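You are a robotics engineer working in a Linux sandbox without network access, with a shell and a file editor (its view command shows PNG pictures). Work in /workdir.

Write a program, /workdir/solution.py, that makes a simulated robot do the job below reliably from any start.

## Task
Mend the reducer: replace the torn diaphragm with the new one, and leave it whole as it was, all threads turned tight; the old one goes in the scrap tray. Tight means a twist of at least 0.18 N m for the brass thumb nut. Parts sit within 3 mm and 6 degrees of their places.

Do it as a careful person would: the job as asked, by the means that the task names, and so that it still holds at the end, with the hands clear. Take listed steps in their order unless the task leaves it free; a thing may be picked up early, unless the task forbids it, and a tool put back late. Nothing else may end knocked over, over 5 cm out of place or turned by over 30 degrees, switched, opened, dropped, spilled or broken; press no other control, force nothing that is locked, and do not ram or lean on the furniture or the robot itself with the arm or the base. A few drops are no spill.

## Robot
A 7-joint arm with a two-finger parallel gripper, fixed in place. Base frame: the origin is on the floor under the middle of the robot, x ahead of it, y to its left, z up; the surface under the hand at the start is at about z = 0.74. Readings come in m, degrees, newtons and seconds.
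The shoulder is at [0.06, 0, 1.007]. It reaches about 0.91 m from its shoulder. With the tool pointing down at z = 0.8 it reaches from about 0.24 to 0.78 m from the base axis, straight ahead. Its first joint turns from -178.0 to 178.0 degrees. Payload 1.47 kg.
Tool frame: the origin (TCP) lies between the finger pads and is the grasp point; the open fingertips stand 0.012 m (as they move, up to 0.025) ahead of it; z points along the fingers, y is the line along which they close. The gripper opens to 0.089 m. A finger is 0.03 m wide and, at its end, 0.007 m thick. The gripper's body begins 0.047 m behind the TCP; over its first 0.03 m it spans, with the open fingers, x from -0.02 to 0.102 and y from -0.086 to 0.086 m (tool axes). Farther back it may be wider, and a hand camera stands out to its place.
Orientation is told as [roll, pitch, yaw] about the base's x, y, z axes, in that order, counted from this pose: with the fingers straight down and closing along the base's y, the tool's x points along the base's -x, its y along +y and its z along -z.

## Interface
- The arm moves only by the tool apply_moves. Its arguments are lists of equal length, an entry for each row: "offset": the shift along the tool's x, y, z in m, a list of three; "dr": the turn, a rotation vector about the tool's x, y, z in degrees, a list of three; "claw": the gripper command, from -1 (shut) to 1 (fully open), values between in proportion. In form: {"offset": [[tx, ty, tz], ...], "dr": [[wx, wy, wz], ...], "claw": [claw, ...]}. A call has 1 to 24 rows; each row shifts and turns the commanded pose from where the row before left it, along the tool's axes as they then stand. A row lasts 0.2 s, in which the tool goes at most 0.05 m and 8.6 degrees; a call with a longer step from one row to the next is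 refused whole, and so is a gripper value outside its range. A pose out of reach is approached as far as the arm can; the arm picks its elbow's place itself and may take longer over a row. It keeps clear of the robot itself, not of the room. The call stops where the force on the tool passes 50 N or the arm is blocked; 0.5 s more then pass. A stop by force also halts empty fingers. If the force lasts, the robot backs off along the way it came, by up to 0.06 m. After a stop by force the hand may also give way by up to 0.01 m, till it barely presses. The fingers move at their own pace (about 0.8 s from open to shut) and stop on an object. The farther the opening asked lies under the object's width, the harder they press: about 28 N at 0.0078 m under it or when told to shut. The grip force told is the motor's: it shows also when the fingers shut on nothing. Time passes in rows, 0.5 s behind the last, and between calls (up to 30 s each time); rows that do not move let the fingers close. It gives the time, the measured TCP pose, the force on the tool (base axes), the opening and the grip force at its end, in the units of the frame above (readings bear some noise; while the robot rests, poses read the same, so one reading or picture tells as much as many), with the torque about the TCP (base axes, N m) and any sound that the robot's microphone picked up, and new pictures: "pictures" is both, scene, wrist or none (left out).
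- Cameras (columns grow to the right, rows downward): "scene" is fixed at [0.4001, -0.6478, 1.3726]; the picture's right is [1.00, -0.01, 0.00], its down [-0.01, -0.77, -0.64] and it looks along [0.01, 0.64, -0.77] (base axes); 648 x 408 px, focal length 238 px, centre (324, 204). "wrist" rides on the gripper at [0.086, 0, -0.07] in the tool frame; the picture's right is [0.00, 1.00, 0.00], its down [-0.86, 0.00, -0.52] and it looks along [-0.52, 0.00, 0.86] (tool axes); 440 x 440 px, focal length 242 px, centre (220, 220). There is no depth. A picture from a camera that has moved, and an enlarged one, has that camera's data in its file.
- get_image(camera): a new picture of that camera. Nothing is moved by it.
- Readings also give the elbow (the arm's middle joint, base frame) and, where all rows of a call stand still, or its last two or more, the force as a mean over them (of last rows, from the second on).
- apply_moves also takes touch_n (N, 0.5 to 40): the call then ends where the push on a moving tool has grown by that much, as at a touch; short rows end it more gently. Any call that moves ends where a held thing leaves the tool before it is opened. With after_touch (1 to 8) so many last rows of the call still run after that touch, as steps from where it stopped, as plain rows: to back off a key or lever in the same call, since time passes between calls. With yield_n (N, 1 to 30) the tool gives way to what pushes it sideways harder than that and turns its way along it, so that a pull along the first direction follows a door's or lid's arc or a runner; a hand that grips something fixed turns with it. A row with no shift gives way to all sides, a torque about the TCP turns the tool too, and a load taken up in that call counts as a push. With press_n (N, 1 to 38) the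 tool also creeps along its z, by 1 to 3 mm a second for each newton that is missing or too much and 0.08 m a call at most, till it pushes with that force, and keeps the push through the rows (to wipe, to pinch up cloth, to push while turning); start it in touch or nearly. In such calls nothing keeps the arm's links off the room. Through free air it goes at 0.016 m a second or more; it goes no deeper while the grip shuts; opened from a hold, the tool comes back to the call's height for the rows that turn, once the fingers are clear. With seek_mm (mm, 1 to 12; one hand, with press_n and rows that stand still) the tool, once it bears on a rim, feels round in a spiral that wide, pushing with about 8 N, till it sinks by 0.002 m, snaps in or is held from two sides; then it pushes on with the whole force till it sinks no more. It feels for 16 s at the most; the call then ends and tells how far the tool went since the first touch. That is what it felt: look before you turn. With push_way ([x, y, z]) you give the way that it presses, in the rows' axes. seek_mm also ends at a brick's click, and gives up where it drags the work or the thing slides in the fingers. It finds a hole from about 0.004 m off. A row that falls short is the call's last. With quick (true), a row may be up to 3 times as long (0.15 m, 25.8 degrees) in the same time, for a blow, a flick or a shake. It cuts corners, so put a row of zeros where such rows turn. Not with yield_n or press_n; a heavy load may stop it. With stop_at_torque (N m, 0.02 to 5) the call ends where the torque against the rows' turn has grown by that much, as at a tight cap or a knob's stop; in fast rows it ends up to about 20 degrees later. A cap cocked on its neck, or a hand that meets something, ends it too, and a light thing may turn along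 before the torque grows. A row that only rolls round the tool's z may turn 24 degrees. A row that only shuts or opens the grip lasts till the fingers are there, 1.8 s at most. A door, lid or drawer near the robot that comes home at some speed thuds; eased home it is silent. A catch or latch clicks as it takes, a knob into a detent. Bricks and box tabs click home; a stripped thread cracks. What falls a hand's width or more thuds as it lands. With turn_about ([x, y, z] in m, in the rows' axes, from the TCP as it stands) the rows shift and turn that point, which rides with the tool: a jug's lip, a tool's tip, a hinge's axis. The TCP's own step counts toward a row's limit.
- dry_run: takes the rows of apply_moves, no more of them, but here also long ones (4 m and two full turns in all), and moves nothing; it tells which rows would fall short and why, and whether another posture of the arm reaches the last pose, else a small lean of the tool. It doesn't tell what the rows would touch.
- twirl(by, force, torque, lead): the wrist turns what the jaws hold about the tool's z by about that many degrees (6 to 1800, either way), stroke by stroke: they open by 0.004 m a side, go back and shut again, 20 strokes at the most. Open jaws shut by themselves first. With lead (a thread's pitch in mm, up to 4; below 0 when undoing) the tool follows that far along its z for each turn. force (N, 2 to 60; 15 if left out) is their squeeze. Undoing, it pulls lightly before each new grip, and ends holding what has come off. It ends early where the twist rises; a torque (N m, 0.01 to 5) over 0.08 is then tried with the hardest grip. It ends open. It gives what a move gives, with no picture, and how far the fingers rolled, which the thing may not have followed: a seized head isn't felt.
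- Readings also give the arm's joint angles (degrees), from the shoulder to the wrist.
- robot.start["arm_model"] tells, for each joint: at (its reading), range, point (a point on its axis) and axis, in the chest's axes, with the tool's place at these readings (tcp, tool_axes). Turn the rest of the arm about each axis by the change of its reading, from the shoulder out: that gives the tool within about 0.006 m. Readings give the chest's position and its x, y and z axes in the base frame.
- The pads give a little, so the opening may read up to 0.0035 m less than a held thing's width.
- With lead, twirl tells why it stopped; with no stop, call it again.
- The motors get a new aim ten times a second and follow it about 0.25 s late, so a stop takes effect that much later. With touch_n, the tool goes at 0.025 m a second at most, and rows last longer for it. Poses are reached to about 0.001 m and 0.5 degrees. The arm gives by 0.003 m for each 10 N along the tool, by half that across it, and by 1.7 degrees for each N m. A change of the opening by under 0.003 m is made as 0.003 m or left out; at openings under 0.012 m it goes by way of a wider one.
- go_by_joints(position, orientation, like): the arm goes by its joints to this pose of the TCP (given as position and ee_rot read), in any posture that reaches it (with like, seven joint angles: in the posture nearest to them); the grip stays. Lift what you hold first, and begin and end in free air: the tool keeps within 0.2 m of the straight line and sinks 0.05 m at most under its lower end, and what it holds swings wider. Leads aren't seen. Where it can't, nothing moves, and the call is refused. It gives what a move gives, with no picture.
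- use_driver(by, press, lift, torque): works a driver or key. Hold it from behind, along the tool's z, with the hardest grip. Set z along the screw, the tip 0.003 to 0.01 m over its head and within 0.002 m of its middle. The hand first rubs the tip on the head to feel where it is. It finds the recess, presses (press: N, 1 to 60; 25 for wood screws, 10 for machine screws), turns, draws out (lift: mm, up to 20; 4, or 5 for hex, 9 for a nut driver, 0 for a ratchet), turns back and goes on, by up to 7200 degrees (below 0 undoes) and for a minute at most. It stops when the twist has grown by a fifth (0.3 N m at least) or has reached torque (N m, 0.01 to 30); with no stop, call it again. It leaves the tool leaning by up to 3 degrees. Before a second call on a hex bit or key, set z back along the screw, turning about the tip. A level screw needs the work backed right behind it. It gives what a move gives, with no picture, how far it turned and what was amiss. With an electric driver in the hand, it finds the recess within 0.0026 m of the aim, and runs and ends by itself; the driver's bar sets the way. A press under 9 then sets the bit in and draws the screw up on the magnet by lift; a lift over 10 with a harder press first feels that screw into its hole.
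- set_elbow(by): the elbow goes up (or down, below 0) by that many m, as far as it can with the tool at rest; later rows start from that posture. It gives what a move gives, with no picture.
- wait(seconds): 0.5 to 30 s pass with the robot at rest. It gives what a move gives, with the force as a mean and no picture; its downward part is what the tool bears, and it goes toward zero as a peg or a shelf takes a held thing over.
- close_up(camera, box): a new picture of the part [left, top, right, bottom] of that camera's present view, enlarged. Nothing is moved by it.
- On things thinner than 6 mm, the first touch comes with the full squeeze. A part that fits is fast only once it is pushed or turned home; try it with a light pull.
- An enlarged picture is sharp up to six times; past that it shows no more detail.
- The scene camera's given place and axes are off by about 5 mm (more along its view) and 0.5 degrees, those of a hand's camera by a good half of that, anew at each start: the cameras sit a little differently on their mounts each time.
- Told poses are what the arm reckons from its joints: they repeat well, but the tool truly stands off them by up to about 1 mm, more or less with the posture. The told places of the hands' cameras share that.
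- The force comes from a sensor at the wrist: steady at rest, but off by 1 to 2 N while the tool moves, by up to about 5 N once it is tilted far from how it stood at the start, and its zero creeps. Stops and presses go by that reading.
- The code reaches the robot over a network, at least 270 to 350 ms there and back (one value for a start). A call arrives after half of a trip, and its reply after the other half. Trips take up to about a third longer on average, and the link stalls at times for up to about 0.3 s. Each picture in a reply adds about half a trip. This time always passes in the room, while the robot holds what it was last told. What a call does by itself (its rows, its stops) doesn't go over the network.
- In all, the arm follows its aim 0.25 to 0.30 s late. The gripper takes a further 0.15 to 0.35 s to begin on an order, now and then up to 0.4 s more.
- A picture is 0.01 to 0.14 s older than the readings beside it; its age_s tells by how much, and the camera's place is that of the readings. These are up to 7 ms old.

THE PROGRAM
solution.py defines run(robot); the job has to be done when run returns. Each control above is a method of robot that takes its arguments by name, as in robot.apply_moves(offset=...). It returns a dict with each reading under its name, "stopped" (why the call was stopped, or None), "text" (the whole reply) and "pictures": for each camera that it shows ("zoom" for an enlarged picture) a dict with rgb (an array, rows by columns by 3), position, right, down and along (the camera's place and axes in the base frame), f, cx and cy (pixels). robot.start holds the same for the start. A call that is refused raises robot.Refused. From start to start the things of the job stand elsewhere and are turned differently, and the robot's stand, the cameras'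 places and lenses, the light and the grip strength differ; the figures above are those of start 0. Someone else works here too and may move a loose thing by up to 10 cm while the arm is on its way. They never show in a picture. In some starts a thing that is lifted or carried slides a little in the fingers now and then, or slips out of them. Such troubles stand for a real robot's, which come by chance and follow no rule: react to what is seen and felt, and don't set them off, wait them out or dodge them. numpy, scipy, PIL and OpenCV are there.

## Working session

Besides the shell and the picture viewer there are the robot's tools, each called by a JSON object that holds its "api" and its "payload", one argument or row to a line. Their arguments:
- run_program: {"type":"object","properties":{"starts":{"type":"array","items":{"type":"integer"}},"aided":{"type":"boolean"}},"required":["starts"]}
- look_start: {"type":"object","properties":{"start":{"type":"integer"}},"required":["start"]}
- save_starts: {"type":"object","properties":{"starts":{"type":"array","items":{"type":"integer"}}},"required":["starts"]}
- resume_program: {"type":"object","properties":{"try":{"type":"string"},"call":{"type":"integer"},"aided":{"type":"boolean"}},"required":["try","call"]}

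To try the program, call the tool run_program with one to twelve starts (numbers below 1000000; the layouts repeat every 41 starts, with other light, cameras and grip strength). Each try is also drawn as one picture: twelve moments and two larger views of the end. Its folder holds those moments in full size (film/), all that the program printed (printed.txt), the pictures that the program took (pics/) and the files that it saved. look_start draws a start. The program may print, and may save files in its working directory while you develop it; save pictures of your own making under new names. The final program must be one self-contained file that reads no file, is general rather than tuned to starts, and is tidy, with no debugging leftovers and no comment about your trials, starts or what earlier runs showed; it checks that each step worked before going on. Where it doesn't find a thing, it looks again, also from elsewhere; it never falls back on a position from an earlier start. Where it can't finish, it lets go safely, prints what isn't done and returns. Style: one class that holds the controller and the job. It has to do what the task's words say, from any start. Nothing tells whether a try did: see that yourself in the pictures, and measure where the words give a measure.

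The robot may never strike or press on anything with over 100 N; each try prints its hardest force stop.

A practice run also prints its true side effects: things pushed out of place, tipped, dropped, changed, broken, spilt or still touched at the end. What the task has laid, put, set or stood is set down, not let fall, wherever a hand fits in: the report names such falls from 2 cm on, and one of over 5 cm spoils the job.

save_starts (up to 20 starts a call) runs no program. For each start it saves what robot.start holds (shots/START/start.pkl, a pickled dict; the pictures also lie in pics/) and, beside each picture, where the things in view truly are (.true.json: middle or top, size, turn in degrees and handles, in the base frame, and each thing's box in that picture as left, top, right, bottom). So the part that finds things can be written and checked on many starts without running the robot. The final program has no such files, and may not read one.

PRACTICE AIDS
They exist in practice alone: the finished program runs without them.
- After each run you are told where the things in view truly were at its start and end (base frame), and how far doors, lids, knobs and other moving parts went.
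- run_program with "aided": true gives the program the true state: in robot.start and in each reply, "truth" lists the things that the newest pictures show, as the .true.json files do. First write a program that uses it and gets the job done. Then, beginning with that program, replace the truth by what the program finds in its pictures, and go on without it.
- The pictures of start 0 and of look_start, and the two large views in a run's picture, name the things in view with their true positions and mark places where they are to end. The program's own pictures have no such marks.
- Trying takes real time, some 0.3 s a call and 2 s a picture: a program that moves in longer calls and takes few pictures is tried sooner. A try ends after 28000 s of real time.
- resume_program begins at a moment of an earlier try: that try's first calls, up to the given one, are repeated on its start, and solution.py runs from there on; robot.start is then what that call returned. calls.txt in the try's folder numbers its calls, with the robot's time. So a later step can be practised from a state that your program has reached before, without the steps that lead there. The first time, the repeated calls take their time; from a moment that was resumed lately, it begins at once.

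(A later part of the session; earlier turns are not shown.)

```bash
cd /workdir && cat src/e_vision.py src/g_find.py
```

```text
    # ---------------------------------------------------------------- pictures

    def make_view(self, picture, on_hand=True):
        """A picture with its camera, corrected for the camera's true seat and colour cast."""
        axes = np.array([picture["right"], picture["down"], picture["along"]], float)
        view = Record(
            rgb=cv2.GaussianBlur(np.asarray(picture["rgb"], np.float32), (0, 0), 0.9),
            told=(np.array(picture["position"], float), axes, picture["f"]),
            centre=np.array([picture["cx"], picture["cy"]]) - 0.5,
            tool=self.tool if on_hand else None, opening=self.opening,
            load=self.held and (self.held.shape, self.tool @ self.in_hand))
        self.seat_camera(view, self.mount if on_hand else np.zeros(7))
        if on_hand:
            view.rgb *= self.white_balance
        return view

    @staticmethod
    def seat_camera(view, mount):
        """Apply the camera's errors to a view: a shift, a turn and a change of focal length."""
        eye, axes, f = view.told
        view.eye = eye + axes.T @ mount[:3]
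        view.axes = Rotation.from_rotvec(mount[3:6]).as_matrix() @ axes
        view.f = f * (1 + mount[6])

    def look(self, point=None, radius=0.0):
        """A wrist picture: the whole view, or enlarged to this radius round a point."""
        if point is not None:
            whole, camera = self.robot.start["pictures"]["wrist"], self.tool @ self.camera_in_tool
            lens = Record(told=(camera[:3, 3], camera[:3, :3].T, whole["f"]), centre=(whole["cx"], whole["cy"]))
            self.seat_camera(lens, self.mount)
            size = len(whole["rgb"])
            half = int(max(size / 12 + 1, radius * lens.f / max(0.03, (point - lens.eye) @ lens.axes[2])))
            if half < 0.45 * size:
                x, y = (int(c) for c in np.clip(self.project(lens, point), half, size - half))
                reply = self.robot.close_up(camera="wrist", box=[x - half, y - half, x + half, y + half])
                return self.make_view(reply["pictures"]["zoom"])
        return self.make_view(self.robot.get_image(camera="wrist")["pictures"]["wrist"])

    @staticmethod
    def project(view, points):
        seen = (np.asarray(points) - view.eye) @ view.axes.T
        return view.centre + view.f * seen[..., :2] / np.maximum(seen[..., 2:], 1e-3)

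    @staticmethod
    def sample(image, pixels):
        """Image values at a two-dimensional array of pixel positions."""
        pixels = np.asarray(pixels, np.float32)
        return cv2.remap(image, pixels[..., 0], pixels[..., 1], cv2.INTER_LINEAR,
                         borderMode=cv2.BORDER_REPLICATE)

    def in_sight(self, view, points, shape=None):
        """Which points (of this shape) are in the picture and not hidden by the gripper or its load."""
        pixels = self.project(view, points)
        seen = np.all((pixels > 2) & (pixels < np.array(view.rgb.shape[1::-1]) - 3), axis=-1)
        if view.tool is None:
            return seen
        if view.load and view.load[0] is not shape:
            to_load = np.linalg.inv(view.load[1])
            seen &= ~self.hidden(view.load[0], self.apply(to_load, points), self.apply(to_load, view.eye), 0.0015)
        to_tool = np.linalg.inv(view.tool)
        eye = self.apply(to_tool, view.eye)
        rays = self.apply(to_tool, points) - eye + 1e-9
        inner = view.opening / 2 + 0.0004
        tip = np.interp(view.opening, [0.03, 0.045, 0.06, FULL_OPENING], [0.025, 0.024, 0.0215, 0.0125])
        boxes = [((-0.05, -0.2, -0.2), (0.042, 0.2, -0.058))]
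        for side in (-1, 1):
            boxes += [((-0.016, side * inner, tip - 0.06), (0.016, side * (inner + 0.008), tip + 0.001)),
                      ((-0.016, side * inner, tip - 0.06), (0.016, side * (inner + 0.014), tip - 0.015)),
                      ((-0.016, side * inner, tip - 0.075), (0.016, side * (inner + 0.024), tip - 0.042)),
                      ((-0.02, side * inner, -0.1), (0.02, side * 0.09, tip - 0.064))]
        for corner, opposite in boxes:
            a, b = (np.array(corner) - eye) / rays, (np.array(opposite) - eye) / rays
            enter, leave = np.minimum(a, b).max(axis=-1), np.maximum(a, b).min(axis=-1)
            seen &= ~((enter < leave) & (enter < 1) & (leave > 0))
        return seen

    @staticmethod
    def tint(rgb, colour, bench=1.0):
        """How well each pixel has this colour, from 0 to 1; bench is the bench's brightness."""
        r, g, b = np.moveaxis(rgb + 6, -1, 0)
        warm, yellow = (r - g) / (r + g), (g - b) / (g + b)
        light = rgb.mean(axis=-1) / bench

        def ramp(value, low, high):
            return np.clip((value - low) / (high - low), 0, 1)

        grey = ramp(np.hypot(warm, yellow), 0.2, 0.12)
        return {
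            "brass": lambda: ramp(yellow, 0.1, 0.24) * ramp(warm, -0.02, 0.02) * ramp(warm - yellow, 0.05, -0.05),
            "red": lambda: ramp(warm, 0.2, 0.36) * ramp(yellow, 0.3, 0.2),
            "brown": lambda: ramp(warm, 0.06, 0.12) * ramp(warm, 0.36, 0.3) * ramp(yellow, 0.2, 0.12),
            "blue": lambda: ramp((b - r) / (b + r), 0.12, 0.24),
            "white": lambda: grey * ramp(light, 1.2, 1.4),
            "black": lambda: grey * ramp(light, 0.85, 0.7),
        }[colour]().astype(np.float32)

    def plan_view(self, view, centre, half, cell):
        """The picture laid out on the level plane through centre: points, colours, what is seen."""
        steps = np.arange(-round(half / cell), round(half / cell) + 1) * cell
        x, y = np.meshgrid(steps, steps)
        points = np.stack([x, y, np.zeros_like(x)], axis=-1) + centre
        return points, self.sample(view.rgb, self.project(view, points)), self.in_sight(view, points)

    @staticmethod
    def ring_mean(values, seen, inner, outer):
        """The mean of the seen values in a ring (radii in cells) round each cell."""
        steps = np.arange(-int(outer), int(outer) + 1)
        distance = np.hypot(*np.meshgrid(steps, steps))
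        ring = ((distance >= inner) & (distance <= outer)).astype(np.float32)
        total, count = (cv2.filter2D(np.float32(layer), -1, ring, borderType=cv2.BORDER_CONSTANT)
                        for layer in (values * seen, seen))
        return total / np.maximum(count, 0.6 * ring.sum())

    def spot_score(self, colours, seen, colour, radius):
        """How much each cell looks like the middle of a lone patch of this colour and radius (in cells)."""
        patch = self.tint(colours, colour, np.median(colours[seen]) if seen.any() else 1.0)
        return self.ring_mean(patch, seen, 0.4 * radius, radius) - self.ring_mean(patch, seen, 1.6 * radius, 2 * radius)

    @staticmethod
    def peaks(score, points, least, spacing, count):
        """The best places of a score map, kept apart by spacing, as (score, point)."""
        score, found = score.copy(), []
        while len(found) < count and score.max() > least:
            best = np.unravel_index(score.argmax(), score.shape)
            found.append((float(score[best]), points[best]))
            score[np.linalg.norm(points - points[best], axis=-1) < spacing] = -np.inf
        return found

    # ---------------------------------------------------------------- outline fitting

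    def outline(self, shape, pose, view, silhouette=False):
        """The visible edge points of a shape and their tangents, in the shape's own frame."""
        eye = self.apply(np.linalg.inv(pose), view.eye)
        points, tangents = [], []

        def add_rim(x, y, radius, height, facing):
            outward = self.circle(int(np.clip(radius * 5000, 32, 110)))
            rim = (x, y, height) + radius * outward
            keep = facing * np.sum((eye - rim) * outward, axis=1) >= 0
            if radius > 0.03 or x or y:
                for stud in np.array(STUDS) / STUD_CIRCLE:
                    along, across = rim[:, :2] @ stud, rim[:, :2] @ (-stud[1], stud[0])
                    keep &= ~((along > 0.04) & (along < 0.055) & (abs(across) < 0.0105))
            points.append(rim[keep])
            tangents.append(np.cross(UP, outward[keep]))

        for x, y, radius, bottom, top in shape.solids:
            for height, end_seen in ((top, eye[2] > top), (bottom, eye[2] < bottom)):
                only_outer = silhouette or top - bottom < 0.0025
                add_rim(x, y, radius, height, (-1 if only_outer else 0) if end_seen else 1)
            distance = np.hypot(eye[0] - x, eye[1] - y)
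            if top - bottom > 0.008 and distance > 1.2 * radius:
                heights = np.arange(bottom + 0.001, top, 0.0015)
                for side in (-1, 1):
                    angle = np.arctan2(eye[1] - y, eye[0] - x) + side * np.arccos(radius / distance)
                    foot = (x + radius * np.cos(angle), y + radius * np.sin(angle), 0)
                    points.append(foot + np.outer(heights, UP))
                    tangents.append(np.tile(UP, (len(heights), 1)))
        for x, y, radius, height in shape.bores:
            add_rim(x, y, radius, height if eye[2] > height else 0.0, 0)
        points, tangents = np.concatenate(points), np.concatenate(tangents)
        keep = self.in_sight(view, self.apply(pose, points), shape) & ~self.hidden(shape, points, eye)
        return points[keep], tangents[keep]

    @staticmethod
    def hidden(shape, points, eye, margin=-0.0003):
        """Which points the shape's solids, grown by margin, hide from the eye (shape's frame)."""
        rays = eye - points + 1e-9
        covered = np.zeros(points.shape[:-1], bool)
        for x, y, radius, bottom, top in shape.solids:
            a = (bottom - margin - points[..., 2]) / rays[..., 2]
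            b = (top + margin - points[..., 2]) / rays[..., 2]
            enter, leave = np.maximum(np.minimum(a, b), 0), np.maximum(a, b)
            offset, level = points[..., :2] - (x, y), rays[..., :2]
            nearest = np.clip(-np.sum(offset * level, axis=-1) / np.sum(level ** 2, axis=-1), enter, leave)
            miss = np.linalg.norm(offset + nearest[..., None] * level, axis=-1)
            covered |= (leave > enter) & (miss < radius + margin)
        return covered

    def edge_image(self, view, part, pose):
        """The image in which a part's edges are sought. A spring counts as one solid patch."""
        if part.kind != "spring":
            return np.sqrt(view.rgb + 4) * 22
        scale = view.f / np.linalg.norm(pose[:3, 3] - view.eye)
        size = 2 * int(0.003 * scale) + 1
        patch = cv2.morphologyEx(self.tint(view.rgb, part.colour), cv2.MORPH_CLOSE,
                                 cv2.getStructuringElement(cv2.MORPH_ELLIPSE, (size, size)))
        return np.dstack([cv2.GaussianBlur(patch, (0, 0), 1.2) * 80] * 3)

    def edge_pixels(self, view, pose, points, tangents):
        """Where edge points fall in the picture, and the edges' normals there."""
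        pixels = self.project(view, self.apply(pose, points))
        along = self.project(view, self.apply(pose, points + 1e-4 * tangents)) - pixels
        along /= np.linalg.norm(along, axis=1, keepdims=True) + 1e-12
        return pixels, along[:, ::-1] * (1, -1)

    def match(self, view, image, part, guesses, reach, level):
        """Slide each guessed outline over the picture; the best matches as (score, pose).

        A match keeps its height if level is set, and otherwise its distance from the camera.
        """
        scale = view.f / ((guesses[0][:3, 3] - view.eye) @ view.axes[2])
        stride = max(1.0, 0.0005 * scale)
        smooth = cv2.GaussianBlur(image, (0, 0), 0.7 * stride)
        dx, dy = (cv2.Sobel(smooth, cv2.CV_32F, *order) / 8 for order in ((1, 0), (0, 1)))
        xx, yy, xy = (dx * dx).sum(axis=2), (dy * dy).sum(axis=2), (dx * dy).sum(axis=2)
        field = np.dstack([xx - yy, 2 * xy]) / (xx + yy + np.float32(30 / stride))[..., None]
        steps = np.arange(-round(reach * scale / stride), round(reach * scale / stride) + 1) * stride
        shifts = np.stack(np.meshgrid(steps, steps), axis=-1).reshape(-1, 2)
        found = []
        for guess in guesses:
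            points, tangents = self.outline(part.shape, guess, view, part.kind == "spring")
            if len(points) < 25:
                continue
            pixels, normals = self.edge_pixels(view, guess, points[::2], tangents[::2])
            doubled = np.column_stack([normals[:, 0] ** 2 - normals[:, 1] ** 2, 2 * normals.prod(axis=1)])
            values = self.sample(field, np.float32(shifts)[:, None] + np.float32(pixels))
            scores = values.reshape(len(shifts), -1) @ np.float32(doubled).ravel() / len(pixels)
            middle = self.apply(guess, points.mean(axis=0))
            pixel = self.project(view, middle) + shifts[scores.argmax()]
            ray = view.axes.T @ np.append((pixel - view.centre) / view.f, 1)
            kept = UP if level else view.axes[2]
            moved = view.eye + ray * ((middle - view.eye) @ kept) / (ray @ kept)
            found.append((float(scores.max()), self.pose(moved - middle) @ guess))
        return sorted(found, key=lambda entry: -entry[0])

    def nearest_edges(self, image, pixels, normals, span):
        """For each point, the distance along its normal to the best edge, and that edge's weight."""
        steps = np.arange(-np.ceil(span) - 1, np.ceil(span) + 1.1, 0.5)
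        across = normals[:, ::-1] * (1, -1)
        profile = sum(self.sample(image, (pixels + side * across)[:, None] + steps[:, None] * normals[:, None])
                      for side in (-1.5, 0, 1.5)) / 3
        slope = np.linalg.norm(profile[:, 2:] - profile[:, :-2], axis=2)
        left, middle, right = slope[:, :-2], slope[:, 1:-1], slope[:, 2:]
        merit = np.sqrt(middle) * (middle >= left) * (middle > right) * np.exp(-(steps[2:-2] / span) ** 2)
        best = (np.arange(len(pixels)), merit.argmax(axis=1))
        bend = np.minimum(left[best] - 2 * middle[best] + right[best], -1e-6)
        distance = steps[2:-2][best[1]] + np.clip(0.25 * (left[best] - right[best]) / bend, -0.5, 0.5)
        return distance, np.clip((middle[best] - 1.5) / 4, 0, 1) * (merit[best] > 0)

    def refine(self, views, images, part, start, frame, slack):
        """Fit a part's pose to the edges near start; returns it with the least share of edges found.

        slack tells how far the pose may shift along and turn about the axes of frame. The part's
        apparent size may give a little too, since blur and glare shift its edges.
        """
        pivot = self.apply(start, UP * part.shape.band)
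        slack, change = np.append(slack, 0.0002 / part.shape.radius), np.zeros(7)

        def moved(by, sized=True):
            by = by * slack
            size = np.diag([1 + sized * by[6]] * 3 + [1])
            return self.pose(pivot + frame @ by[:3], frame @ by[3:6]) @ size @ self.pose(-pivot) @ start

        for span in (0.0016, 0.0012, 0.0009, 0.0007, 0.0006, 0.0006):
            pose, terms = moved(change), []
            for view, image in zip(views, images):
                scale = view.f / ((pivot - view.eye) @ view.axes[2])
                points, tangents = self.outline(part.shape, pose, view, part.kind == "spring")
                if len(points) < 25:
                    return start, 0.0
                pixels, normals = self.edge_pixels(view, pose, points, tangents)
                distance, weight = self.nearest_edges(image, pixels, normals, max(1.5, span * scale))
                nudged = [self.project(view, self.apply(moved(change + 0.01 * unit), points)) for unit in np.eye(7)]
                terms.append((distance / scale, weight, np.sum((nudged - pixels) * normals, axis=2).T / 0.01 / scale))
            distance, weight, slopes = (np.concatenate(column) for column in zip(*terms))
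            step = np.zeros(7)
            for _ in range(4):
                trust = slopes.T * weight / (1 + ((distance - slopes @ step) / (0.4 * span)) ** 2) / 0.0008 ** 2
                step = np.linalg.solve(trust @ slopes + np.eye(7), trust @ distance - change)
            change += step
        shares = [np.mean(weight * (abs(distance - slopes @ step) < 0.0004)) for distance, weight, slopes in terms]
        return moved(change, sized=False), float(min(shares))

    def fit(self, views, part, guesses, reach, slack, frame=None):
        """The pose near one of the guesses that suits the views best, and its share of edges."""
        images = [self.edge_image(view, part, guesses[0]) for view in views]
        starts = self.match(views[-1], images[-1], part, guesses, reach, level=frame is None)[:3]
        fits = [self.refine(views, images, part, start, np.eye(3) if frame is None else frame, slack)
                for _, start in starts]
        return max(fits, key=lambda entry: entry[1], default=(guesses[0], 0.0))

    # ---------------------------------------------------------------- the workplace

    def reducer_candidates(self, view):
        """Places within reach that look like the reducer's blue plate, best if the tray is near."""
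        points, colours, seen = self.plan_view(view, np.append(self.shoulder[:2], self.bench), 0.95, MAP_CELL)
        distance = np.linalg.norm(points[..., :2] - self.shoulder[:2], axis=-1)
        within = (distance > 0.35) & (distance < 0.8)
        if not np.any(seen & within):
            return []
        usual = np.median(colours[seen & within], axis=0)
        plate, beside, tray = (
            self.ring_mean(self.tint(colours * usual.mean() / usual, colour), seen, inner / MAP_CELL, outer / MAP_CELL)
            for colour, inner, outer in (("blue", 0.045, 0.09), ("blue", 0.115, 0.16), ("brass", 0.12, 0.3)))
        score = (np.minimum(plate, 1.2 - plate) - 2 * beside) * np.clip(tray / 0.05, 0.3, 1) * within
        return self.peaks(score, points, 0.04, 0.15, 2)

    def face(self, bearing):
        """Take the working posture: hand down, its camera on the far side."""
        self.take_posture(self.hand(self.apply(self.pose(self.shoulder, UP * bearing), (0.42, 0, 0.07)), bearing))

    def reducer_places(self):
        """Where to look for the reducer: by the scene camera, then by sweeping the bench."""
        ahead = self.outward(self.tool[:3, 3])
        for _, point in self.reducer_candidates(self.make_view(self.robot.start["pictures"]["scene"], False)):
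            if abs(self.wrap(self.outward(point) - ahead)) < 110:
                yield point
        for bearing in ahead + np.array([0, 35, 70, -35, -70]):
            self.face(bearing)
            self.travel(self.vantage(self.apply(self.pose(UP * self.bench, UP * bearing), (0.65, 0, 0)), 0.4))
            yield from (point for _, point in self.reducer_candidates(self.look()))

    def find_reducer(self):
        for point in self.reducer_places():
            self.face(self.outward(point))
            self.travel(self.vantage(point, 0.36))
            self.white_balance[:] = 1
            view = self.look()
            _, colours, seen = self.plan_view(view, point, 0.25, MAP_CELL)
            usual = np.median(colours[seen], axis=0)
            self.white_balance, self.brightness = usual.mean() / usual, usual.mean()
            self.base = self.nut_triangle(self.look(point + UP * 0.07, 0.13), point)
            if self.base is not None and self.calibrate():
                return
        raise Trouble("the reducer was not found")

    def nut_triangle(self, view, near):
        """The reducer's pose from the heads of its three nuts, or None."""
        cell, nut = 0.001, SHAPES["nut"]
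        points, colours, seen = self.plan_view(view, near + UP * (NUT_HEIGHT + nut.height), 0.13, cell)
        heads = [point for _, point in self.peaks(self.spot_score(colours, seen, "brass", nut.radius / cell),
                                                  points, 0.3, 0.02, 6)]
        for three in combinations(heads, 3):
            centre = np.mean(three, axis=0)
            if all(abs(self.gap(head, centre) - STUD_CIRCLE) < 0.005 for head in three):
                yaw = np.angle(sum(complex(*(head - centre)[:2]) ** 3 for head in three), deg=True) / 3
                outward = self.outward(centre)
                return self.pose(np.append(centre[:2], self.bench), UP * (outward + self.wrap(yaw - outward, 120)))
        return None

    def calibrate(self):
        """Find the reducer's exact pose and the camera's errors from views of the nuts from all round."""
        head = Record(**{**vars(SHAPES["nut"]), "solids": SHAPES["nut"].solids[:1]})
        tops = np.array([(x, y, NUT_HEIGHT + head.height) for x, y in STUDS])
        middle, sightings = self.apply(self.base, tops.mean(axis=0)), []
        for turn, lean, distance in ((0, 25, 0.28), (0, 30, 0.17), (55, 8, 0.2), (120, 0, 0.19), (0, 0, 0.16),
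                                     (-120, 0, 0.19), (-55, 8, 0.2)):
            self.travel(self.vantage(middle, distance, self.outward(middle) + turn, lean))
            view = self.look(middle, 0.09)
            for top in tops:
                guess = self.base @ self.pose(top - UP * head.height)
                pose, share = self.fit([view], Record(kind="nut", shape=head), [guess], 0.012, STANDING)
                if share > 0.2:
                    sightings.append((view, top, self.project(view, self.apply(pose, UP * head.height))))
        spread = np.array([0.004, 0.004, 0.006, 0.006, 0.006, 0.006, 0.02, 0.02, 0.02, 0.002, 5.0])

        def placed(values):
            return self.pose(values[7:10]) @ self.base @ self.pose(turn=UP * values[10])

        def misses(values):
            result = []
            for view, top, pixel in sightings:
                self.seat_camera(view, values[:7])
                point = self.apply(placed(values), top)
                result.extend((self.project(view, point) - pixel) * np.linalg.norm(point - view.eye) / view.f)
            return np.append(np.divide(result, 0.0003), values / spread)

        if len(sightings) < 12:
            return False
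        solution = least_squares(misses, np.zeros(11), x_scale=spread, loss="soft_l1", f_scale=1.5)
        if np.median(abs(solution.fun)) > 2:
            return False
        self.mount, self.base = solution.x[:7], placed(solution.x)
        self.bench = self.base[2, 3]
        return True

    def map_bench(self, view):
        """Record which of the bench that this view shows is bare."""
        self.ground, colours, seen = self.plan_view(view, self.base[:3, 3], 0.45, MAP_CELL)
        if self.bare is None:
            self.bare = np.zeros_like(seen)
        seen = cv2.erode(np.uint8(seen), np.ones((5, 5))) > 0
        level = np.log(colours + 10)
        contrast = cv2.morphologyEx(level, cv2.MORPH_GRADIENT, np.ones((3, 3))).max(axis=-1)
        smooth = cv2.GaussianBlur(level, (0, 0), 0.8)
        green, yellow = smooth @ (-0.5, 1, -0.5), smooth @ (1, 0, -1)
        self.bare[seen] = ((abs(green) < 0.04) & (abs(yellow) < 0.3) & (contrast < 0.25))[seen]

    def survey_bench(self):
        outward = self.pose(self.base[:3, 3], UP * self.outward(self.base[:3, 3]))
        for ahead in (0.06, -0.16):
            self.travel(self.vantage(self.apply(outward, (ahead, 0, 0)), 0.38))
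            view = self.look()
            self.map_bench(view)
            self.tray = self.tray_in(view) if self.tray is None else self.tray

    def free_place(self, part):
        """A bare place for a part between the robot and the reducer, with room for the hand."""
        room = cv2.distanceTransform(np.uint8(self.bare), cv2.DIST_L2, 5) * MAP_CELL

        def distance(point):
            return np.linalg.norm(self.ground[..., :2] - point[:2], axis=-1)

        for other in self.parts:
            for pose in (other.pose, other.place):
                if other is not part and pose is not None:
                    room = np.minimum(room, distance(pose[:3, 3]) - other.shape.radius)
        room -= part.shape.radius
        wanted = 0.02 if part.shape.radius > 0.05 else 0.04
        from_reducer, from_robot = distance(self.base[:3, 3]), distance(self.shoulder)
        allowed = (room > 0.55 * wanted) & (from_robot > 0.32) & (from_robot < 0.62)
        allowed &= (from_reducer > 0.2) & (from_reducer < 0.345 - part.shape.radius)
        if not allowed.any():
            raise Trouble(f"there is no room to put the {part.name} down")
        cost = from_reducer + 0.2 * from_robot + 5 * np.maximum(wanted - room, 0)
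        return self.pose(self.ground[allowed][cost[allowed].argmin()])

    def tray_in(self, view):
        """The pose of the scrap tray's floor if the view shows its whole rim, else None."""
        cell = 0.002
        points, colours, seen = self.plan_view(view, self.base[:3, 3] + UP * TRAY_HEIGHT, 0.5, cell)
        yellow = np.uint8((self.tint(colours, "brass") > 0.5) & seen)
        yellow = cv2.morphologyEx(yellow, cv2.MORPH_OPEN, np.ones((3, 3)))
        for contour in cv2.findContours(yellow, cv2.RETR_EXTERNAL, cv2.CHAIN_APPROX_SIMPLE)[0]:
            middle, sides, yaw = cv2.minAreaRect(contour)
            if all(abs(side * cell - TRAY_SIDE) < 0.02 for side in sides):
                position = points[0, 0] + np.append(np.multiply(middle, cell), TRAY_FLOOR - TRAY_HEIGHT)
                return self.pose(position, UP * yaw)
        return None

    def search_points(self, last_pose):
        """Where to aim the camera in search of a thing: its last place first, then all round the reducer."""
        outward = self.pose(self.base[:3, 3], UP * self.outward(self.base[:3, 3]))
        points = list(self.apply(outward, [(x, y, 0) for x in (0.05, -0.2) for y in (0.2, 0, -0.2)]))
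        if last_pose is None:
            return points
        last = np.append(last_pose[:2, 3], self.bench)
        return [last] + sorted(points, key=lambda point: self.gap(point, last))

    def find_tray(self):
        for point in self.search_points(self.tray):
            for _ in range(3):
                self.travel(self.vantage(point, 0.36))
                tray = self.tray_in(self.look())
                if tray is None:
                    break
                self.tray = tray
                if self.gap(tray[:3, 3], point) < 0.03:
                    return
                point = tray[:3, 3]
        raise Trouble("the scrap tray was not found")
```

```bash
cd /workdir && cat src/i_parts.py src/k_handle.py
```

```text
    # ---------------------------------------------------------------- finding parts

    def add_part(self, name, kind, colour, home, at_home=True):
        part = Record(name=name, kind=kind, shape=SHAPES[kind], colour=colour, home=self.base @ self.pose(home),
                      place=None, astray=False, grip_opening=0.0)
        part.pose = part.home if at_home else None
        self.parts.append(part)
        return part

    def middle(self, part, pose=None):
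        return self.apply(part.pose if pose is None else pose, UP * part.shape.height / 2)

    def has_colour(self, view, part, pose):
        _, _, radius, _, top = part.shape.solids[0]
        points = self.apply(pose, 0.9 * radius * self.circle(36) + UP * top)[None]
        colours = self.sample(view.rgb, self.project(view, points))[self.in_sight(view, points, part.shape)]
        return len(colours) > 0 and self.tint(colours, part.colour, self.brightness).mean() > 0.2

    def measure(self, part, lean=0.0):
        """Locate a part near its last pose, from above and aslant. Leaves the open hand over it."""
        shape = part.shape
        self.travel(self.vantage(self.middle(part), 0.2), FULL_OPENING)
        views = [self.look(self.middle(part), shape.radius + 0.03)]
        turns = sorted(range(-60, 60, 5), key=abs) if shape.period else [0]
        on_reducer = self.gap(part.pose[:3, 3], self.base[:3, 3]) < 0.12
        rises = np.arange(0, 0.11 if on_reducer and part.astray else 0.011, 0.01)
        guesses = [self.slid(self.upright(part.pose, turn), views[0].eye, rise) for turn in turns for rise in rises]
        pose, share = self.fit(views, part, guesses, 0.015, STANDING)
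        if share < 0.4 or not self.has_colour(views[0], part, pose):
            return None
        part.pose = pose
        grasp = self.choose_grasp(part, lean)
        self.travel(self.raised(grasp, shape.height - shape.tips + 0.015), shape.width + FINGER_PLAY)
        views.append(self.look(self.middle(part), shape.radius + 0.02))
        guesses = [self.slid(part.pose, views[0].eye, rise) for rise in np.arange(-0.012, 0.016, 0.0015)]
        pose, share = self.fit(views, part, guesses, 0.001, LOOSE)
        if self.tilt(pose) < (1.5 if shape.period else 5):
            pose, share = self.fit(views, part, [self.upright(pose)], 0, STANDING)
        if share < 0.4:
            return None
        part.pose, part.astray = pose, False
        return self.grasp_pose(part, pose, self.heading(grasp), self.lean(grasp))

    def candidates(self, view, part):
        """Poses on the bench where the view shows something of the part's colour and size."""
        _, _, radius, _, top = part.shape.solids[0]
        cell = 0.002
        points, colours, seen = self.plan_view(view, self.base[:3, 3] + UP * top, 0.42, cell)
        score = self.spot_score(colours, seen, part.colour, radius / cell)
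        found = [point - UP * top for _, point in self.peaks(score, points, 0.15, 2 * radius, 10)]
        others = [other.pose[:3, 3] for other in self.parts if other is not part and other.pose is not None]
        found = [point for point in found if all(self.gap(point, other) > 0.02 for other in others)]
        last = self.base if part.pose is None else self.upright(part.pose)
        found.sort(key=lambda point: self.gap(point, last[:3, 3]))
        return [self.pose(point - last[:3, 3]) @ last for point in found]

    def locate(self, part, lean=0.0):
        """Find a part wherever it is. Returns the pose to grip it in, with the open hand over it."""
        last = part.pose
        if last is not None and not part.astray and (grasp := self.measure(part, lean)) is not None:
            return grasp
        for point in self.search_points(last):
            self.travel(self.vantage(point, 0.33), FULL_OPENING)
            view = self.look()
            self.map_bench(view)
            part.pose = last
            for part.pose in self.candidates(view, part)[:4]:
                if (grasp := self.measure(part, lean)) is not None:
                    return grasp
        part.pose = last
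        raise Setback(f"the {part.name} was not found")

    def is_home(self, part):
        miss = part.pose[:3, 3] - part.home[:3, 3]
        return np.hypot(*miss[:2]) < 0.0022 and abs(miss[2]) < 0.0022 and self.tilt(part.pose) < 3

    # ---------------------------------------------------------------- handling parts

    def grasp_pose(self, part, pose, heading, lean):
        """The tool pose that has the pads on the band of a part in this pose."""
        shape, angle = part.shape, np.radians(lean)
        height = shape.tips + PAD_HALF_WIDTH * abs(np.sin(angle)) + TIP_AHEAD * np.cos(angle)
        back = (height - shape.band) / np.cos(angle)
        return self.hand(self.apply(pose, UP * shape.band), heading, lean) @ self.pose((0, 0, -back))

    def choose_grasp(self, part, lean):
        """A grasp within reach that leans at least this much."""
        for more in range(0, 36, 2):
            grasp = self.grasp_pose(part, part.pose, self.outward(part.pose[:3, 3]), lean + more)
            if self.reaches(self.raised(self.overhead(grasp), 0.01)):
                return grasp
        raise Setback(f"the {part.name} is out of reach")

    def tool_for(self, target):
        """The tool pose that brings the held part to target, turned as suits the wrist best."""
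        tool = target @ np.linalg.inv(self.in_hand)
        turn, period = self.outward(target[:3, 3]) - self.heading(tool), self.held.shape.period
        if period:
            turn = period * round(turn / period)
        return target @ self.pose(turn=UP * turn) @ np.linalg.inv(self.in_hand)

    def grip(self, part):
        self.set_opening(part.grip_opening)
        if not -0.004 < self.opening - part.shape.width < 0.002:
            self.set_opening(max(self.opening, part.shape.width) + FINGER_PLAY)
            raise Setback(f"the fingers missed the {part.name}")
        self.held, self.in_hand = part, np.linalg.inv(self.tool) @ part.pose
        self.in_hand[1, 3] -= self.apply(self.in_hand, UP * part.shape.band)[1]

    def release(self, play=FINGER_PLAY):
        part, self.held = self.held, None
        part.pose = self.tool @ self.in_hand
        self.set_opening(part.shape.width + play)

    def easing(self, rest):
        """The shift that gives way to a sideways push on the hand, rest being the force without it."""
        push = (self.force - rest) * (1, 1, 0)
        return self.pose(np.clip(push * SIDE_GIVE, -0.001, 0.001) * (np.linalg.norm(push) > 0.8))

    def reach_down(self, part, grasp):
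        """Lower the open fingers round a part, giving up if they meet anything."""
        if not self.move(grasp, 0.004, touch_n=4):
            short = self.tool[2, 3] - grasp[2, 3]
            self.move(self.raised(self.tool, 0.0015))
            if short > 0.002:
                raise Setback(f"something is in the way of the {part.name}")

    def pick(self, part, grasp):
        """Grip a part from where locate left the hand, and ease it off any pins that it sits on."""
        self.reach_down(part, grasp)
        rest = self.force
        self.grip(part)
        if self.gap(part.pose[:3, 3], self.base[:3, 3]) > 0.01:
            return
        self.feel()
        for stage in range(4):
            self.move(self.raised(self.easing(rest) @ self.tool, 0.004), 0.001, rest=True)
            if rest[2] - self.force[2] > 16:
                self.release()
                raise Setback(f"the {part.name} is stuck")
            if part.kind == "cover" and stage < 2:
                self.note(self.robot.wait(seconds=6))  # A diaphragm that clings to the cover sinks back.
        self.move(self.overhead(self.tool), 0.008)

    def check_grip(self):
        """See how the part sits in the fingers; it may have slid."""
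        part, expected = self.held, self.tool @ self.in_hand
        view = self.look(self.middle(part, expected), part.shape.radius + 0.018)
        pose, share = self.fit([view], part, [expected], 0.006, PINCHED, self.tool[:3, :3])
        if share > 0.4:
            self.in_hand = np.linalg.inv(self.tool) @ pose

    def lower(self, height):
        """Lower the held part till it bears, at about this height. Returns how far above that it stopped."""
        rest = self.force
        for _ in range(30):
            left = (self.tool @ self.in_hand)[2, 3] - height
            push = self.force - rest
            if push[2] > 1.5 + min(1.5 * np.hypot(*push[:2]), 5) or left < -0.003:
                break
            stage = 0.002 if push[2] > 0.8 else np.clip(left + 0.001, 0.0015, 0.003)
            self.move(self.raised(self.easing(rest) @ self.tool, -stage), 0.001, rest=True)
        return (self.tool @ self.in_hand)[2, 3] - height

    def set_down(self, target):
        """Stand the held part at target and let go."""
        self.travel(self.tool_for(self.raised(target, 0.02)))
        self.check_grip()
        if self.move(self.tool_for(self.raised(target, 0.006)), 0.004, touch_n=4):
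            self.move(self.raised(self.tool, -0.009), 0.001, touch_n=3)
        if (self.tool @ self.in_hand)[2, 3] > target[2, 3] + 0.008:
            raise Setback(f"something is in the way under the {self.held.name}")
        self.release()

    def choose_place(self, part):
        """Look for a bare place for a part."""
        for _ in range(3):
            aim = self.free_place(part)[:3, 3]
            self.travel(self.vantage(aim, 0.3, lean=10), None if self.held else FULL_OPENING)
            self.map_bench(self.look())
            part.place = self.free_place(part)
            if self.gap(part.place[:3, 3], aim) < 0.05:
                return

    def park(self):
        """Put the held part on its place on the bench, turned as it was."""
        self.set_down(self.held.place @ self.pose(turn=UP * self.bearing(self.held.pose[:3, 0])))

    def insert(self, lead):
        """Slide the held part down to its home over pins that begin lead above it."""
        part = self.held
        self.travel(self.tool_for(self.raised(part.home, max(lead + 0.015, 0.9 * part.shape.height))))
        self.check_grip()
        self.move(self.tool_for(self.raised(part.home, self.height_over(part.home) - 0.002)))
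        self.move(self.tool_for(self.raised(part.home, lead + 0.006)), 0.004, touch_n=5)
        for shift in FEELERS[:1 if part.grip_opening else None]:
            self.check_grip()
            self.move(self.tool_for(part.home @ self.pose(shift + UP * (lead + 0.002))), 0.002, rest=True)
            left = self.lower(part.home[2, 3])
            if left < 0.004 or part.grip_opening:
                self.release()
                return
            self.move(self.raised(self.tool, max(lead - left, 0) + 0.007), 0.002)
        raise Setback(f"the {part.name} does not go into its place")

    def height_over(self, target):
        return (self.tool @ self.in_hand)[2, 3] - target[2, 3]
```

```bash
cd /workdir && cat src/n_nuts.py src/t_job.py src/z_main.py; cat dev.py; cat L.sh ed.py
```

```text
    # ---------------------------------------------------------------- the threads

    def stroke_room(self, nut):
        """How far the hand must lean to reach a nut's stud, and how far it can then turn to either side."""
        top, outward = self.raised(nut.home, 0.06), self.outward(nut.home[:3, 3])
        if self.reaches(self.grasp_pose(nut, top, outward, 0)):
            return 0, 135
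        for lean in range(4, 30):
            poses = [(top, 0), (nut.home, -60), (nut.home, 60)]
            if all(self.reaches(self.grasp_pose(nut, pose, outward + turn, lean)) for pose, turn in poses):
                return lean, 60
        raise Trouble(f"the stud of the {nut.name} is out of reach")

    def swing(self, centre, angle, rise=0.0, pace=22.5, rest=False, **options):
        """Turn the hand about the upright through centre, anticlockwise from above, rising as it goes."""
        if self.tilt(self.tool) > 179 and self.gap(centre, self.tool[:3, 3]) < 0.001:
            count = int(np.ceil(abs(angle) / pace))
            path = [self.tool @ self.pose(-UP * rise * share, -UP * angle * share)
                    for share in np.arange(1, count + 1) / count]
        else:
            count = int(np.ceil(abs(angle) / min(pace, 8.0)))
            path = [self.pose(centre + UP * rise * share, UP * angle * share) @ self.pose(-centre) @ self.tool
                    for share in np.arange(1, count + 1) / count]
        return self.follow(path + path[-1:] * 3 * rest, **options)

    def turn_nut(self, angle, extra_rise=0.0, **options):
        """Turn the held nut along its thread. Tells whether it went all the way."""
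        centre = (self.tool @ self.in_hand)[:3, 3]
        return self.swing(centre, angle, PITCH * angle / 360 + extra_rise, **options)

    def regrip(self, nut, rise, turn, lean):
        """Grip a nut on its stud anew, the hand turned this far from outward. Returns the force without it."""
        if self.held:
            self.release(0.0065)
        nut.pose = self.raised(nut.home, rise)
        heading = self.outward(nut.home[:3, 3]) + turn
        if abs(heading - self.heading(self.tool)) > 2:
            self.swing(nut.home[:3, 3] if lean else self.tool[:3, 3], heading - self.heading(self.tool))
        grasp = self.grasp_pose(nut, nut.pose, self.heading(self.tool), lean)
        if np.abs(self.apply(grasp - self.tool, [UP * 0.02, -UP * 0.03])).max() > 0.0008:
            self.move(grasp)
        rest = self.force
        self.grip(nut)
        return rest

    def straddle(self, nut, rise, lean):
        """Bring the open fingers down round a nut on its stud."""
        grasp = self.grasp_pose(nut, self.raised(nut.home, rise), self.outward(nut.home[:3, 3]), lean)
        if self.gap(grasp[:3, 3], self.tool[:3, 3]) > 0.003:
            self.travel(self.raised(grasp, 0.025))
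        self.set_opening(nut.shape.width + 0.006)
        self.reach_down(nut, grasp)

    def comes_off(self, rest):
        """Pull lightly on the held nut, rest being the force without a pull. Tells whether it came."""
        for _ in range(3):
            if rest[2] - self.force[2] > 2.5:
                return False
            self.move(self.raised(self.easing(rest) @ self.tool, 0.002), 0.001, rest=True)
        return rest[2] - self.force[2] <= 2.5

    def unscrew(self, nut):
        """Turn a nut off its stud, stroke by stroke, and keep it in the hand."""
        lean, half = self.stroke_room(nut)
        rise = max(0.0, nut.pose[2, 3] - nut.home[2, 3])
        self.straddle(nut, rise, lean)
        while rise < 0.012:
            rest = self.regrip(nut, min(rise, 0.007), -half, lean)
            self.turn_nut(2 * half, 0.002, rest=True)
            rise += PITCH * half / 180
            if self.comes_off(rest):
                return
        self.release()
        raise Trouble(f"the {nut.name} does not come off")

    def start_thread(self, nut):
        """Set the held nut on its stud and turn it till a light pull shows that the thread has caught."""
        _, half = self.stroke_room(nut)
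        rise = STUD_HEIGHT - NUT_HEIGHT
        self.travel(self.tool_for(self.raised(nut.home, rise + 0.02)))
        for shift in FEELERS:
            self.check_grip()
            stud = nut.home @ self.pose(shift + UP * rise)
            wound = stud @ self.pose(turn=UP * half) @ np.linalg.inv(stud) @ self.tool_for(stud)
            self.move(self.raised(wound, 0.007))
            self.move(self.raised(wound, 0.002), 0.002, rest=True)
            rest = self.force
            self.lower(stud[2, 3] - 0.002)
            self.turn_nut(-2 * half, -0.0003, pace=12, stop_at_torque=SNUG_TORQUE)
            if not self.comes_off(rest):
                return
            self.move(self.tool_for(self.raised(stud, 0.007)))
        raise Setback(f"the thread of the {nut.name} does not catch")

    def run_down(self, nut, rise):
        """Turn a nut down its stud till it is snug."""
        lean, half = self.stroke_room(nut)
        while rise > -0.004:
            self.regrip(nut, max(rise, 0.0), half, lean)
            if not self.turn_nut(-2 * half, pace=22.5 if rise > 0.002 else 11.5, stop_at_torque=SNUG_TORQUE):
                self.release(0.0065)
                return
            rise -= PITCH * half / 180
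        self.release(0.0065)
        raise Setback(f"the {nut.name} turns without getting tight")

    def tighten(self, nut):
        """Turn a snug nut on slowly till the wrist feels the full torque."""
        lean, _ = self.stroke_room(nut)
        self.straddle(nut, 0.0, lean)
        for torque in TIGHT_TORQUES:
            self.regrip(nut, 0.0, 30, lean)
            tight = not self.turn_nut(-60, pace=2.5, stop_at_torque=torque)
            self.release(0.0065)
            if tight:
                return
        raise Setback(f"the {nut.name} does not get tight")

    # ---------------------------------------------------------------- the job

    def on_stud(self, nut):
        return self.gap(nut.pose[:3, 3], nut.home[:3, 3]) < 0.002 and self.tilt(nut.pose) < 5

    def remove(self, part):
        """Take a part off the reducer, until it is seen standing on the bench."""
        self.choose_place(part)
        for _ in range(3):
            grasp = self.locate(part, self.stroke_room(part)[0] if part.kind == "nut" else 0)
            if self.gap(part.pose[:3, 3], self.base[:3, 3]) > 0.15:
                return
            if part.kind == "nut" and self.on_stud(part):
                self.unscrew(part)
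            else:
                self.pick(part, grasp)
            self.park()
        raise Trouble(f"the {part.name} does not stay on the bench")

    def scrap(self, part):
        """Lay a part in the scrap tray, until it is seen lying there."""
        self.find_tray()
        for _ in range(3):
            lean = self.lean(self.choose_grasp(Record(name=part.name, shape=part.shape, pose=self.tray), 0))
            grasp = self.locate(part, lean)
            if self.gap(part.pose[:3, 3], self.tray[:3, 3]) < 0.045 and part.pose[2, 3] < self.tray[2, 3] + 0.006:
                return
            self.pick(part, grasp)
            self.find_tray()
            carried = self.tool @ self.in_hand
            target = self.upright(carried, self.outward(self.tray[:3, 3]) - self.heading(self.tool))
            target[:3, 3] = self.tray[:3, 3]
            rims = np.concatenate([(x, y, 0) + radius * self.circle(24) for x, y, radius, _, _ in part.shape.solids])
            in_tray = self.apply(np.linalg.inv(self.tray) @ target, rims)
            target[:3, 3] = self.apply(self.tray, -(in_tray.min(axis=0) + in_tray.max(axis=0)) / 2)
            self.set_down(target)
        raise Trouble(f"the {part.name} does not lie in the tray")

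    def refit(self, part, lead, under=None):
        """Put a part in its place, centred on the part under it, until it is seen sitting there."""
        if under:
            part.home = self.pose(np.append(under.pose[:2, 3] - part.home[:2, 3], 0)) @ part.home
        for _ in range(4):
            grasp = self.locate(part)
            if self.is_home(part):
                return
            self.pick(part, grasp)
            self.insert(lead)
        raise Trouble(f"the {part.name} does not sit in its place")

    def refit_nut(self, nut):
        lean, _ = self.stroke_room(nut)
        for _ in range(4):
            grasp = self.locate(nut, lean)
            if self.is_home(nut):
                return
            if self.on_stud(nut):
                self.unscrew(nut)
            else:
                self.pick(nut, grasp)
            self.start_thread(nut)
            self.run_down(nut, 0.005)
        raise Trouble(f"the {nut.name} does not go down its stud")

    def steps(self):
        """The job as a list of (what is to be done, method, arguments)."""
        nuts = [self.add_part(f"{which} thumb nut", "nut", "brass", (x, y, NUT_HEIGHT))
                for which, (x, y) in zip(("far", "left", "right"), STUDS)]
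        cover = self.add_part("cover", "cover", "black", UP * COVER_HEIGHT)
        spring = self.add_part("spring", "spring", "brass", UP * (FLANGE_HEIGHT + 0.012))
        seat = self.add_part("spring seat", "seat", "white", UP * (FLANGE_HEIGHT + 0.003))
        old = self.add_part("torn diaphragm", "diaphragm", "brown", UP * FLANGE_HEIGHT)
        new = self.add_part("new diaphragm", "diaphragm", "red", UP * FLANGE_HEIGHT, at_home=False)
        new.grip_opening = SOFT_GRIP
        cover.place = self.free_place(cover)
        return ([("take off", self.remove, (part,)) for part in (*nuts, cover, spring, seat)]
                + [("scrap", self.scrap, (old,))]
                + [("fit", self.refit, arguments) for arguments in
                   ((new, 0.014), (seat, 0.019, new), (spring, 0.01, seat), (cover, 0.04))]
                + [("screw on", self.refit_nut, (nut,)) for nut in nuts]
                + [("tighten", self.tighten, (nut,)) for nut in nuts])

    def attempt(self, method, arguments, tries=5):
        """Do a step. After a setback, put down what the hand holds and begin the step again."""
        for left in reversed(range(tries)):
            try:
                if self.held:
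                    self.choose_place(self.held)
                    self.park()
                return method(*arguments)
            except Setback as setback:
                if not left:
                    raise
                print(f"Trying again: {setback}.")

    def withdraw(self):
        """Leave the hand empty and clear of everything."""
        try:
            if self.held:
                self.choose_place(self.held)
                self.park()
        except Trouble:
            if self.held:
                self.move(self.raised(self.tool, -self.height_over(self.base)), 0.004, touch_n=4)
                self.release()
        self.travel(self.vantage(self.base[:3, 3], 0.34))

    def run(self):
        steps = None
        try:
            self.find_reducer()
            self.survey_bench()
            steps = self.steps()
            while steps:
                self.attempt(*steps[0][1:])
                del steps[0]
            print("The diaphragm is replaced and the reducer is whole and tight.")
        except (Trouble, self.robot.Refused) as trouble:
            undone = [f"{verb} the {arguments[0].name}" for verb, _, arguments in steps or []]
            print(f"Stopped: {trouble}. Not done: {', '.join(undone) or 'the whole job'}.")
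        if self.base is not None:
            self.withdraw()


def run(robot):
    ReducerJob(robot).run()


import pickle, sys, time, traceback
TN={'nut':'brass thumb nut','cover':'reducer cover','spring':'reducer spring','seat':'spring seat'}
class Spy:
    def __init__(s,robot,log): s.r=robot; s.log=log; s.start=robot.start; s.Refused=robot.Refused; s.n=0; s.truth=None; s.t=0
    def __getattr__(s,name):
        def call(**k):
            o=getattr(s.r,name)(**k); s.n+=1
            if o.get('truth') is not None: s.truth=o['truth']
            if 'position' in o:
                s.last=o
                s.t=o['t']; f=sys._getframe(1); st=[]
                while f and len(st)<2:
                    if f.f_code.co_name not in('follow','move','set_opening'): st.append(f.f_code.co_name)
                    f=f.f_back
                ex={a:b for a,b in o.items() if not a.startswith(('joints allow','stopped in')) and a not in('mean force','t','position','ee_rot','ft_force','moment','width','grip_force','joint angles','stopped','text','pictures','truth','elbow','chest position','chest axes','arm_model')}
                s.log('  M%d t%.0f %s p%s r%s F%s Mz%.2f w%.4f g%.0f j%s %s %s'%(s.n,o['t'],'<'.join(st),o['position'],o['ee_rot'],o['ft_force'],o['moment'][2],o['width'],o['grip_force'],[int(o['joint angles'][i]) for i in (2,4,6)],'STOP '+o['stopped'][:60] if o['stopped'] else '','EXTRA '+str(ex)[:200] if ex else ''))
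            return o
        return call
def r1(v,k=1000): return np.round(np.array(v,float)*k,1).tolist()
class Dev(ReducerJob):
    def __init__(s,robot):
        s.f=open('log.txt','w',buffering=1); s.k=0
        super().__init__(Spy(robot,s.log))
    def log(s,*a): print(*a,file=s.f)
    def true(s,part,pose):
        name=TN.get(part.kind) or ('diaphragm' if part.colour=='red' else 'torn diaphragm')
        ts=[t for t in s.robot.truth or [] if t['name']==name]
        if not ts: return ''
        best=None
        for t in ts:
            for k in (0,120,240):
                c=s.apply(pose@s.pose(turn=UP*k),[.0128 if part.shape.period else 0,0,part.shape.height/2]); d=c-t['centre']
                if best is None or np.linalg.norm(d)<np.linalg.norm(best[0]): best=(d,t,k)
        d,t,k=best
        return 'ERR %s'%r1(s.pose(turn=-UP*s.heading(s.tool))[:3,:3]@d)+(' yaw %.1f'%s.wrap(s.bearing(pose[:3,0])+k-t['yaw']-90) if part.shape.period else '')+' ttilt %s z%s'%(t['tilt'],t['foot_top_z'])
    def fit(s,views,part,guesses,reach,slack,frame=None):
        t0=time.process_time(); pose,share=super().fit(views,part,guesses,reach,slack,frame); s.k+=1
        who=sys._getframe(1).f_code.co_name
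        txt='F%d %s %s sh %.2f p%s tilt %.1f %s cpu%.1f'%(s.k,who,part.kind,share,r1(pose[:3,3]),s.tilt(pose),s.true(part,pose),time.process_time()-t0)
        if frame is not None and s.held:
            a=np.linalg.inv(s.tool)@pose; b=UP*part.shape.band
            txt+=' band %s d %s rot %s'%(r1(s.apply(a,b)),r1(s.apply(a,b)-s.apply(s.in_hand,b)),r1(Rotation.from_matrix(a[:3,:3]@s.in_hand[:3,:3].T).as_rotvec(degrees=True),1))
        s.log(txt)
        if who!='calibrate' or s.k%3==0:
            vs=[{**vars(v),'rgb':cv2.imencode('.png',np.clip(v.rgb*.8+.5,0,255).astype(np.uint8))[1],'load':v.load and (vars(v.load[0]),v.load[1])} for v in views]
            pickle.dump(dict(views=vs,kind=part.kind,colour=getattr(part,'colour','brass'),guesses=guesses,reach=reach,slack=slack,frame=frame,pose=pose,share=share,truth=s.robot.truth,who=who,in_hand=s.in_hand,brightness=s.brightness,base=s.base),open('F%03d.pkl'%s.k,'wb'))
        return pose,share
    def has_colour(s,view,part,pose):
        r=super().has_colour(view,part,pose)
        if not r: s.log('NOCOLOUR',part.name)
        return r
    def lose_load(s):
        part=s.held; s.robot.wait(seconds=3); s.robot.get_image(camera='scene'); p=s.tool@s.in_hand
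        s.log('SLIP',part.name,'at',r1(s.apply(np.linalg.inv(s.base),p[:3,3])),s.true(part,p)); super().lose_load()
    def calibrate(s):
        r=super().calibrate(); s.log('CAL',r,r1(s.mount[:3]),r1(s.mount[3:6],57.3),r1(s.mount[6],100),'base',r1(s.base[:3,3]),'r %.3f'%s.gap(s.base[:3,3],s.shoulder)); return r
    def attempt(s,method,arguments,**k):
        s.log('STEP',method.__name__,arguments[0].name,'call',s.robot.n,'t',s.robot.t)
        def m(*a):
            try: return method(*a)
            except Trouble as e: s.log('SETBACK',e,'call',s.robot.n); raise
        return super().attempt(m,arguments,**k)
def run(robot):
    j=Dev(robot)
    try: j.run()
    except Exception: j.log(traceback.format_exc()); print(traceback.format_exc()[-900:])
    j.log('END t',j.robot.t)
#!/bin/bash
# L.sh rundir from to : log lines between call numbers
awk -v a=$2 -v b=$3 '/^  M[0-9]/{n=substr($1,2)+0} n>=a && n<=b' /workdir/runs/$1/log.txt | sed 's/ cpu[0-9.]*//; s/ttilt 0 //; s/STOP stopped in row \([0-9]*\): the force on.*/TOUCH\1/; s/STOP stopped in row \([0-9]*\): the torque.*/TORQ\1/; s/, /,/g; s/^  //; s/\([^0-9]\)0\./\1./g' | cut -c1-${4:-170}
import re
def rep(f,a,b,n=1):
    p='/workdir/src/'+f if not f.startswith('/') else f; s=open(p).read()
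    assert a in s,(f,a); open(p,'w').write(s.replace(a,b) if n==0 else s.replace(a,b,n))
def meth(f,name,new):
    p='/workdir/src/'+f; s=open(p).read()
    m=re.search(r'(    @staticmethod\n)?    def %s\(.*?(?=\n    @staticmethod\n|\n    def |\n    # -----|\Z)'%name,s,re.S); assert m,name
    new=new.strip('\n')
    s=s[:m.start()]+(new+'\n' if new else '')+s[m.end()+(0 if new else 1):]; open(p,'w').write(s.rstrip('\n')+'\n')
```

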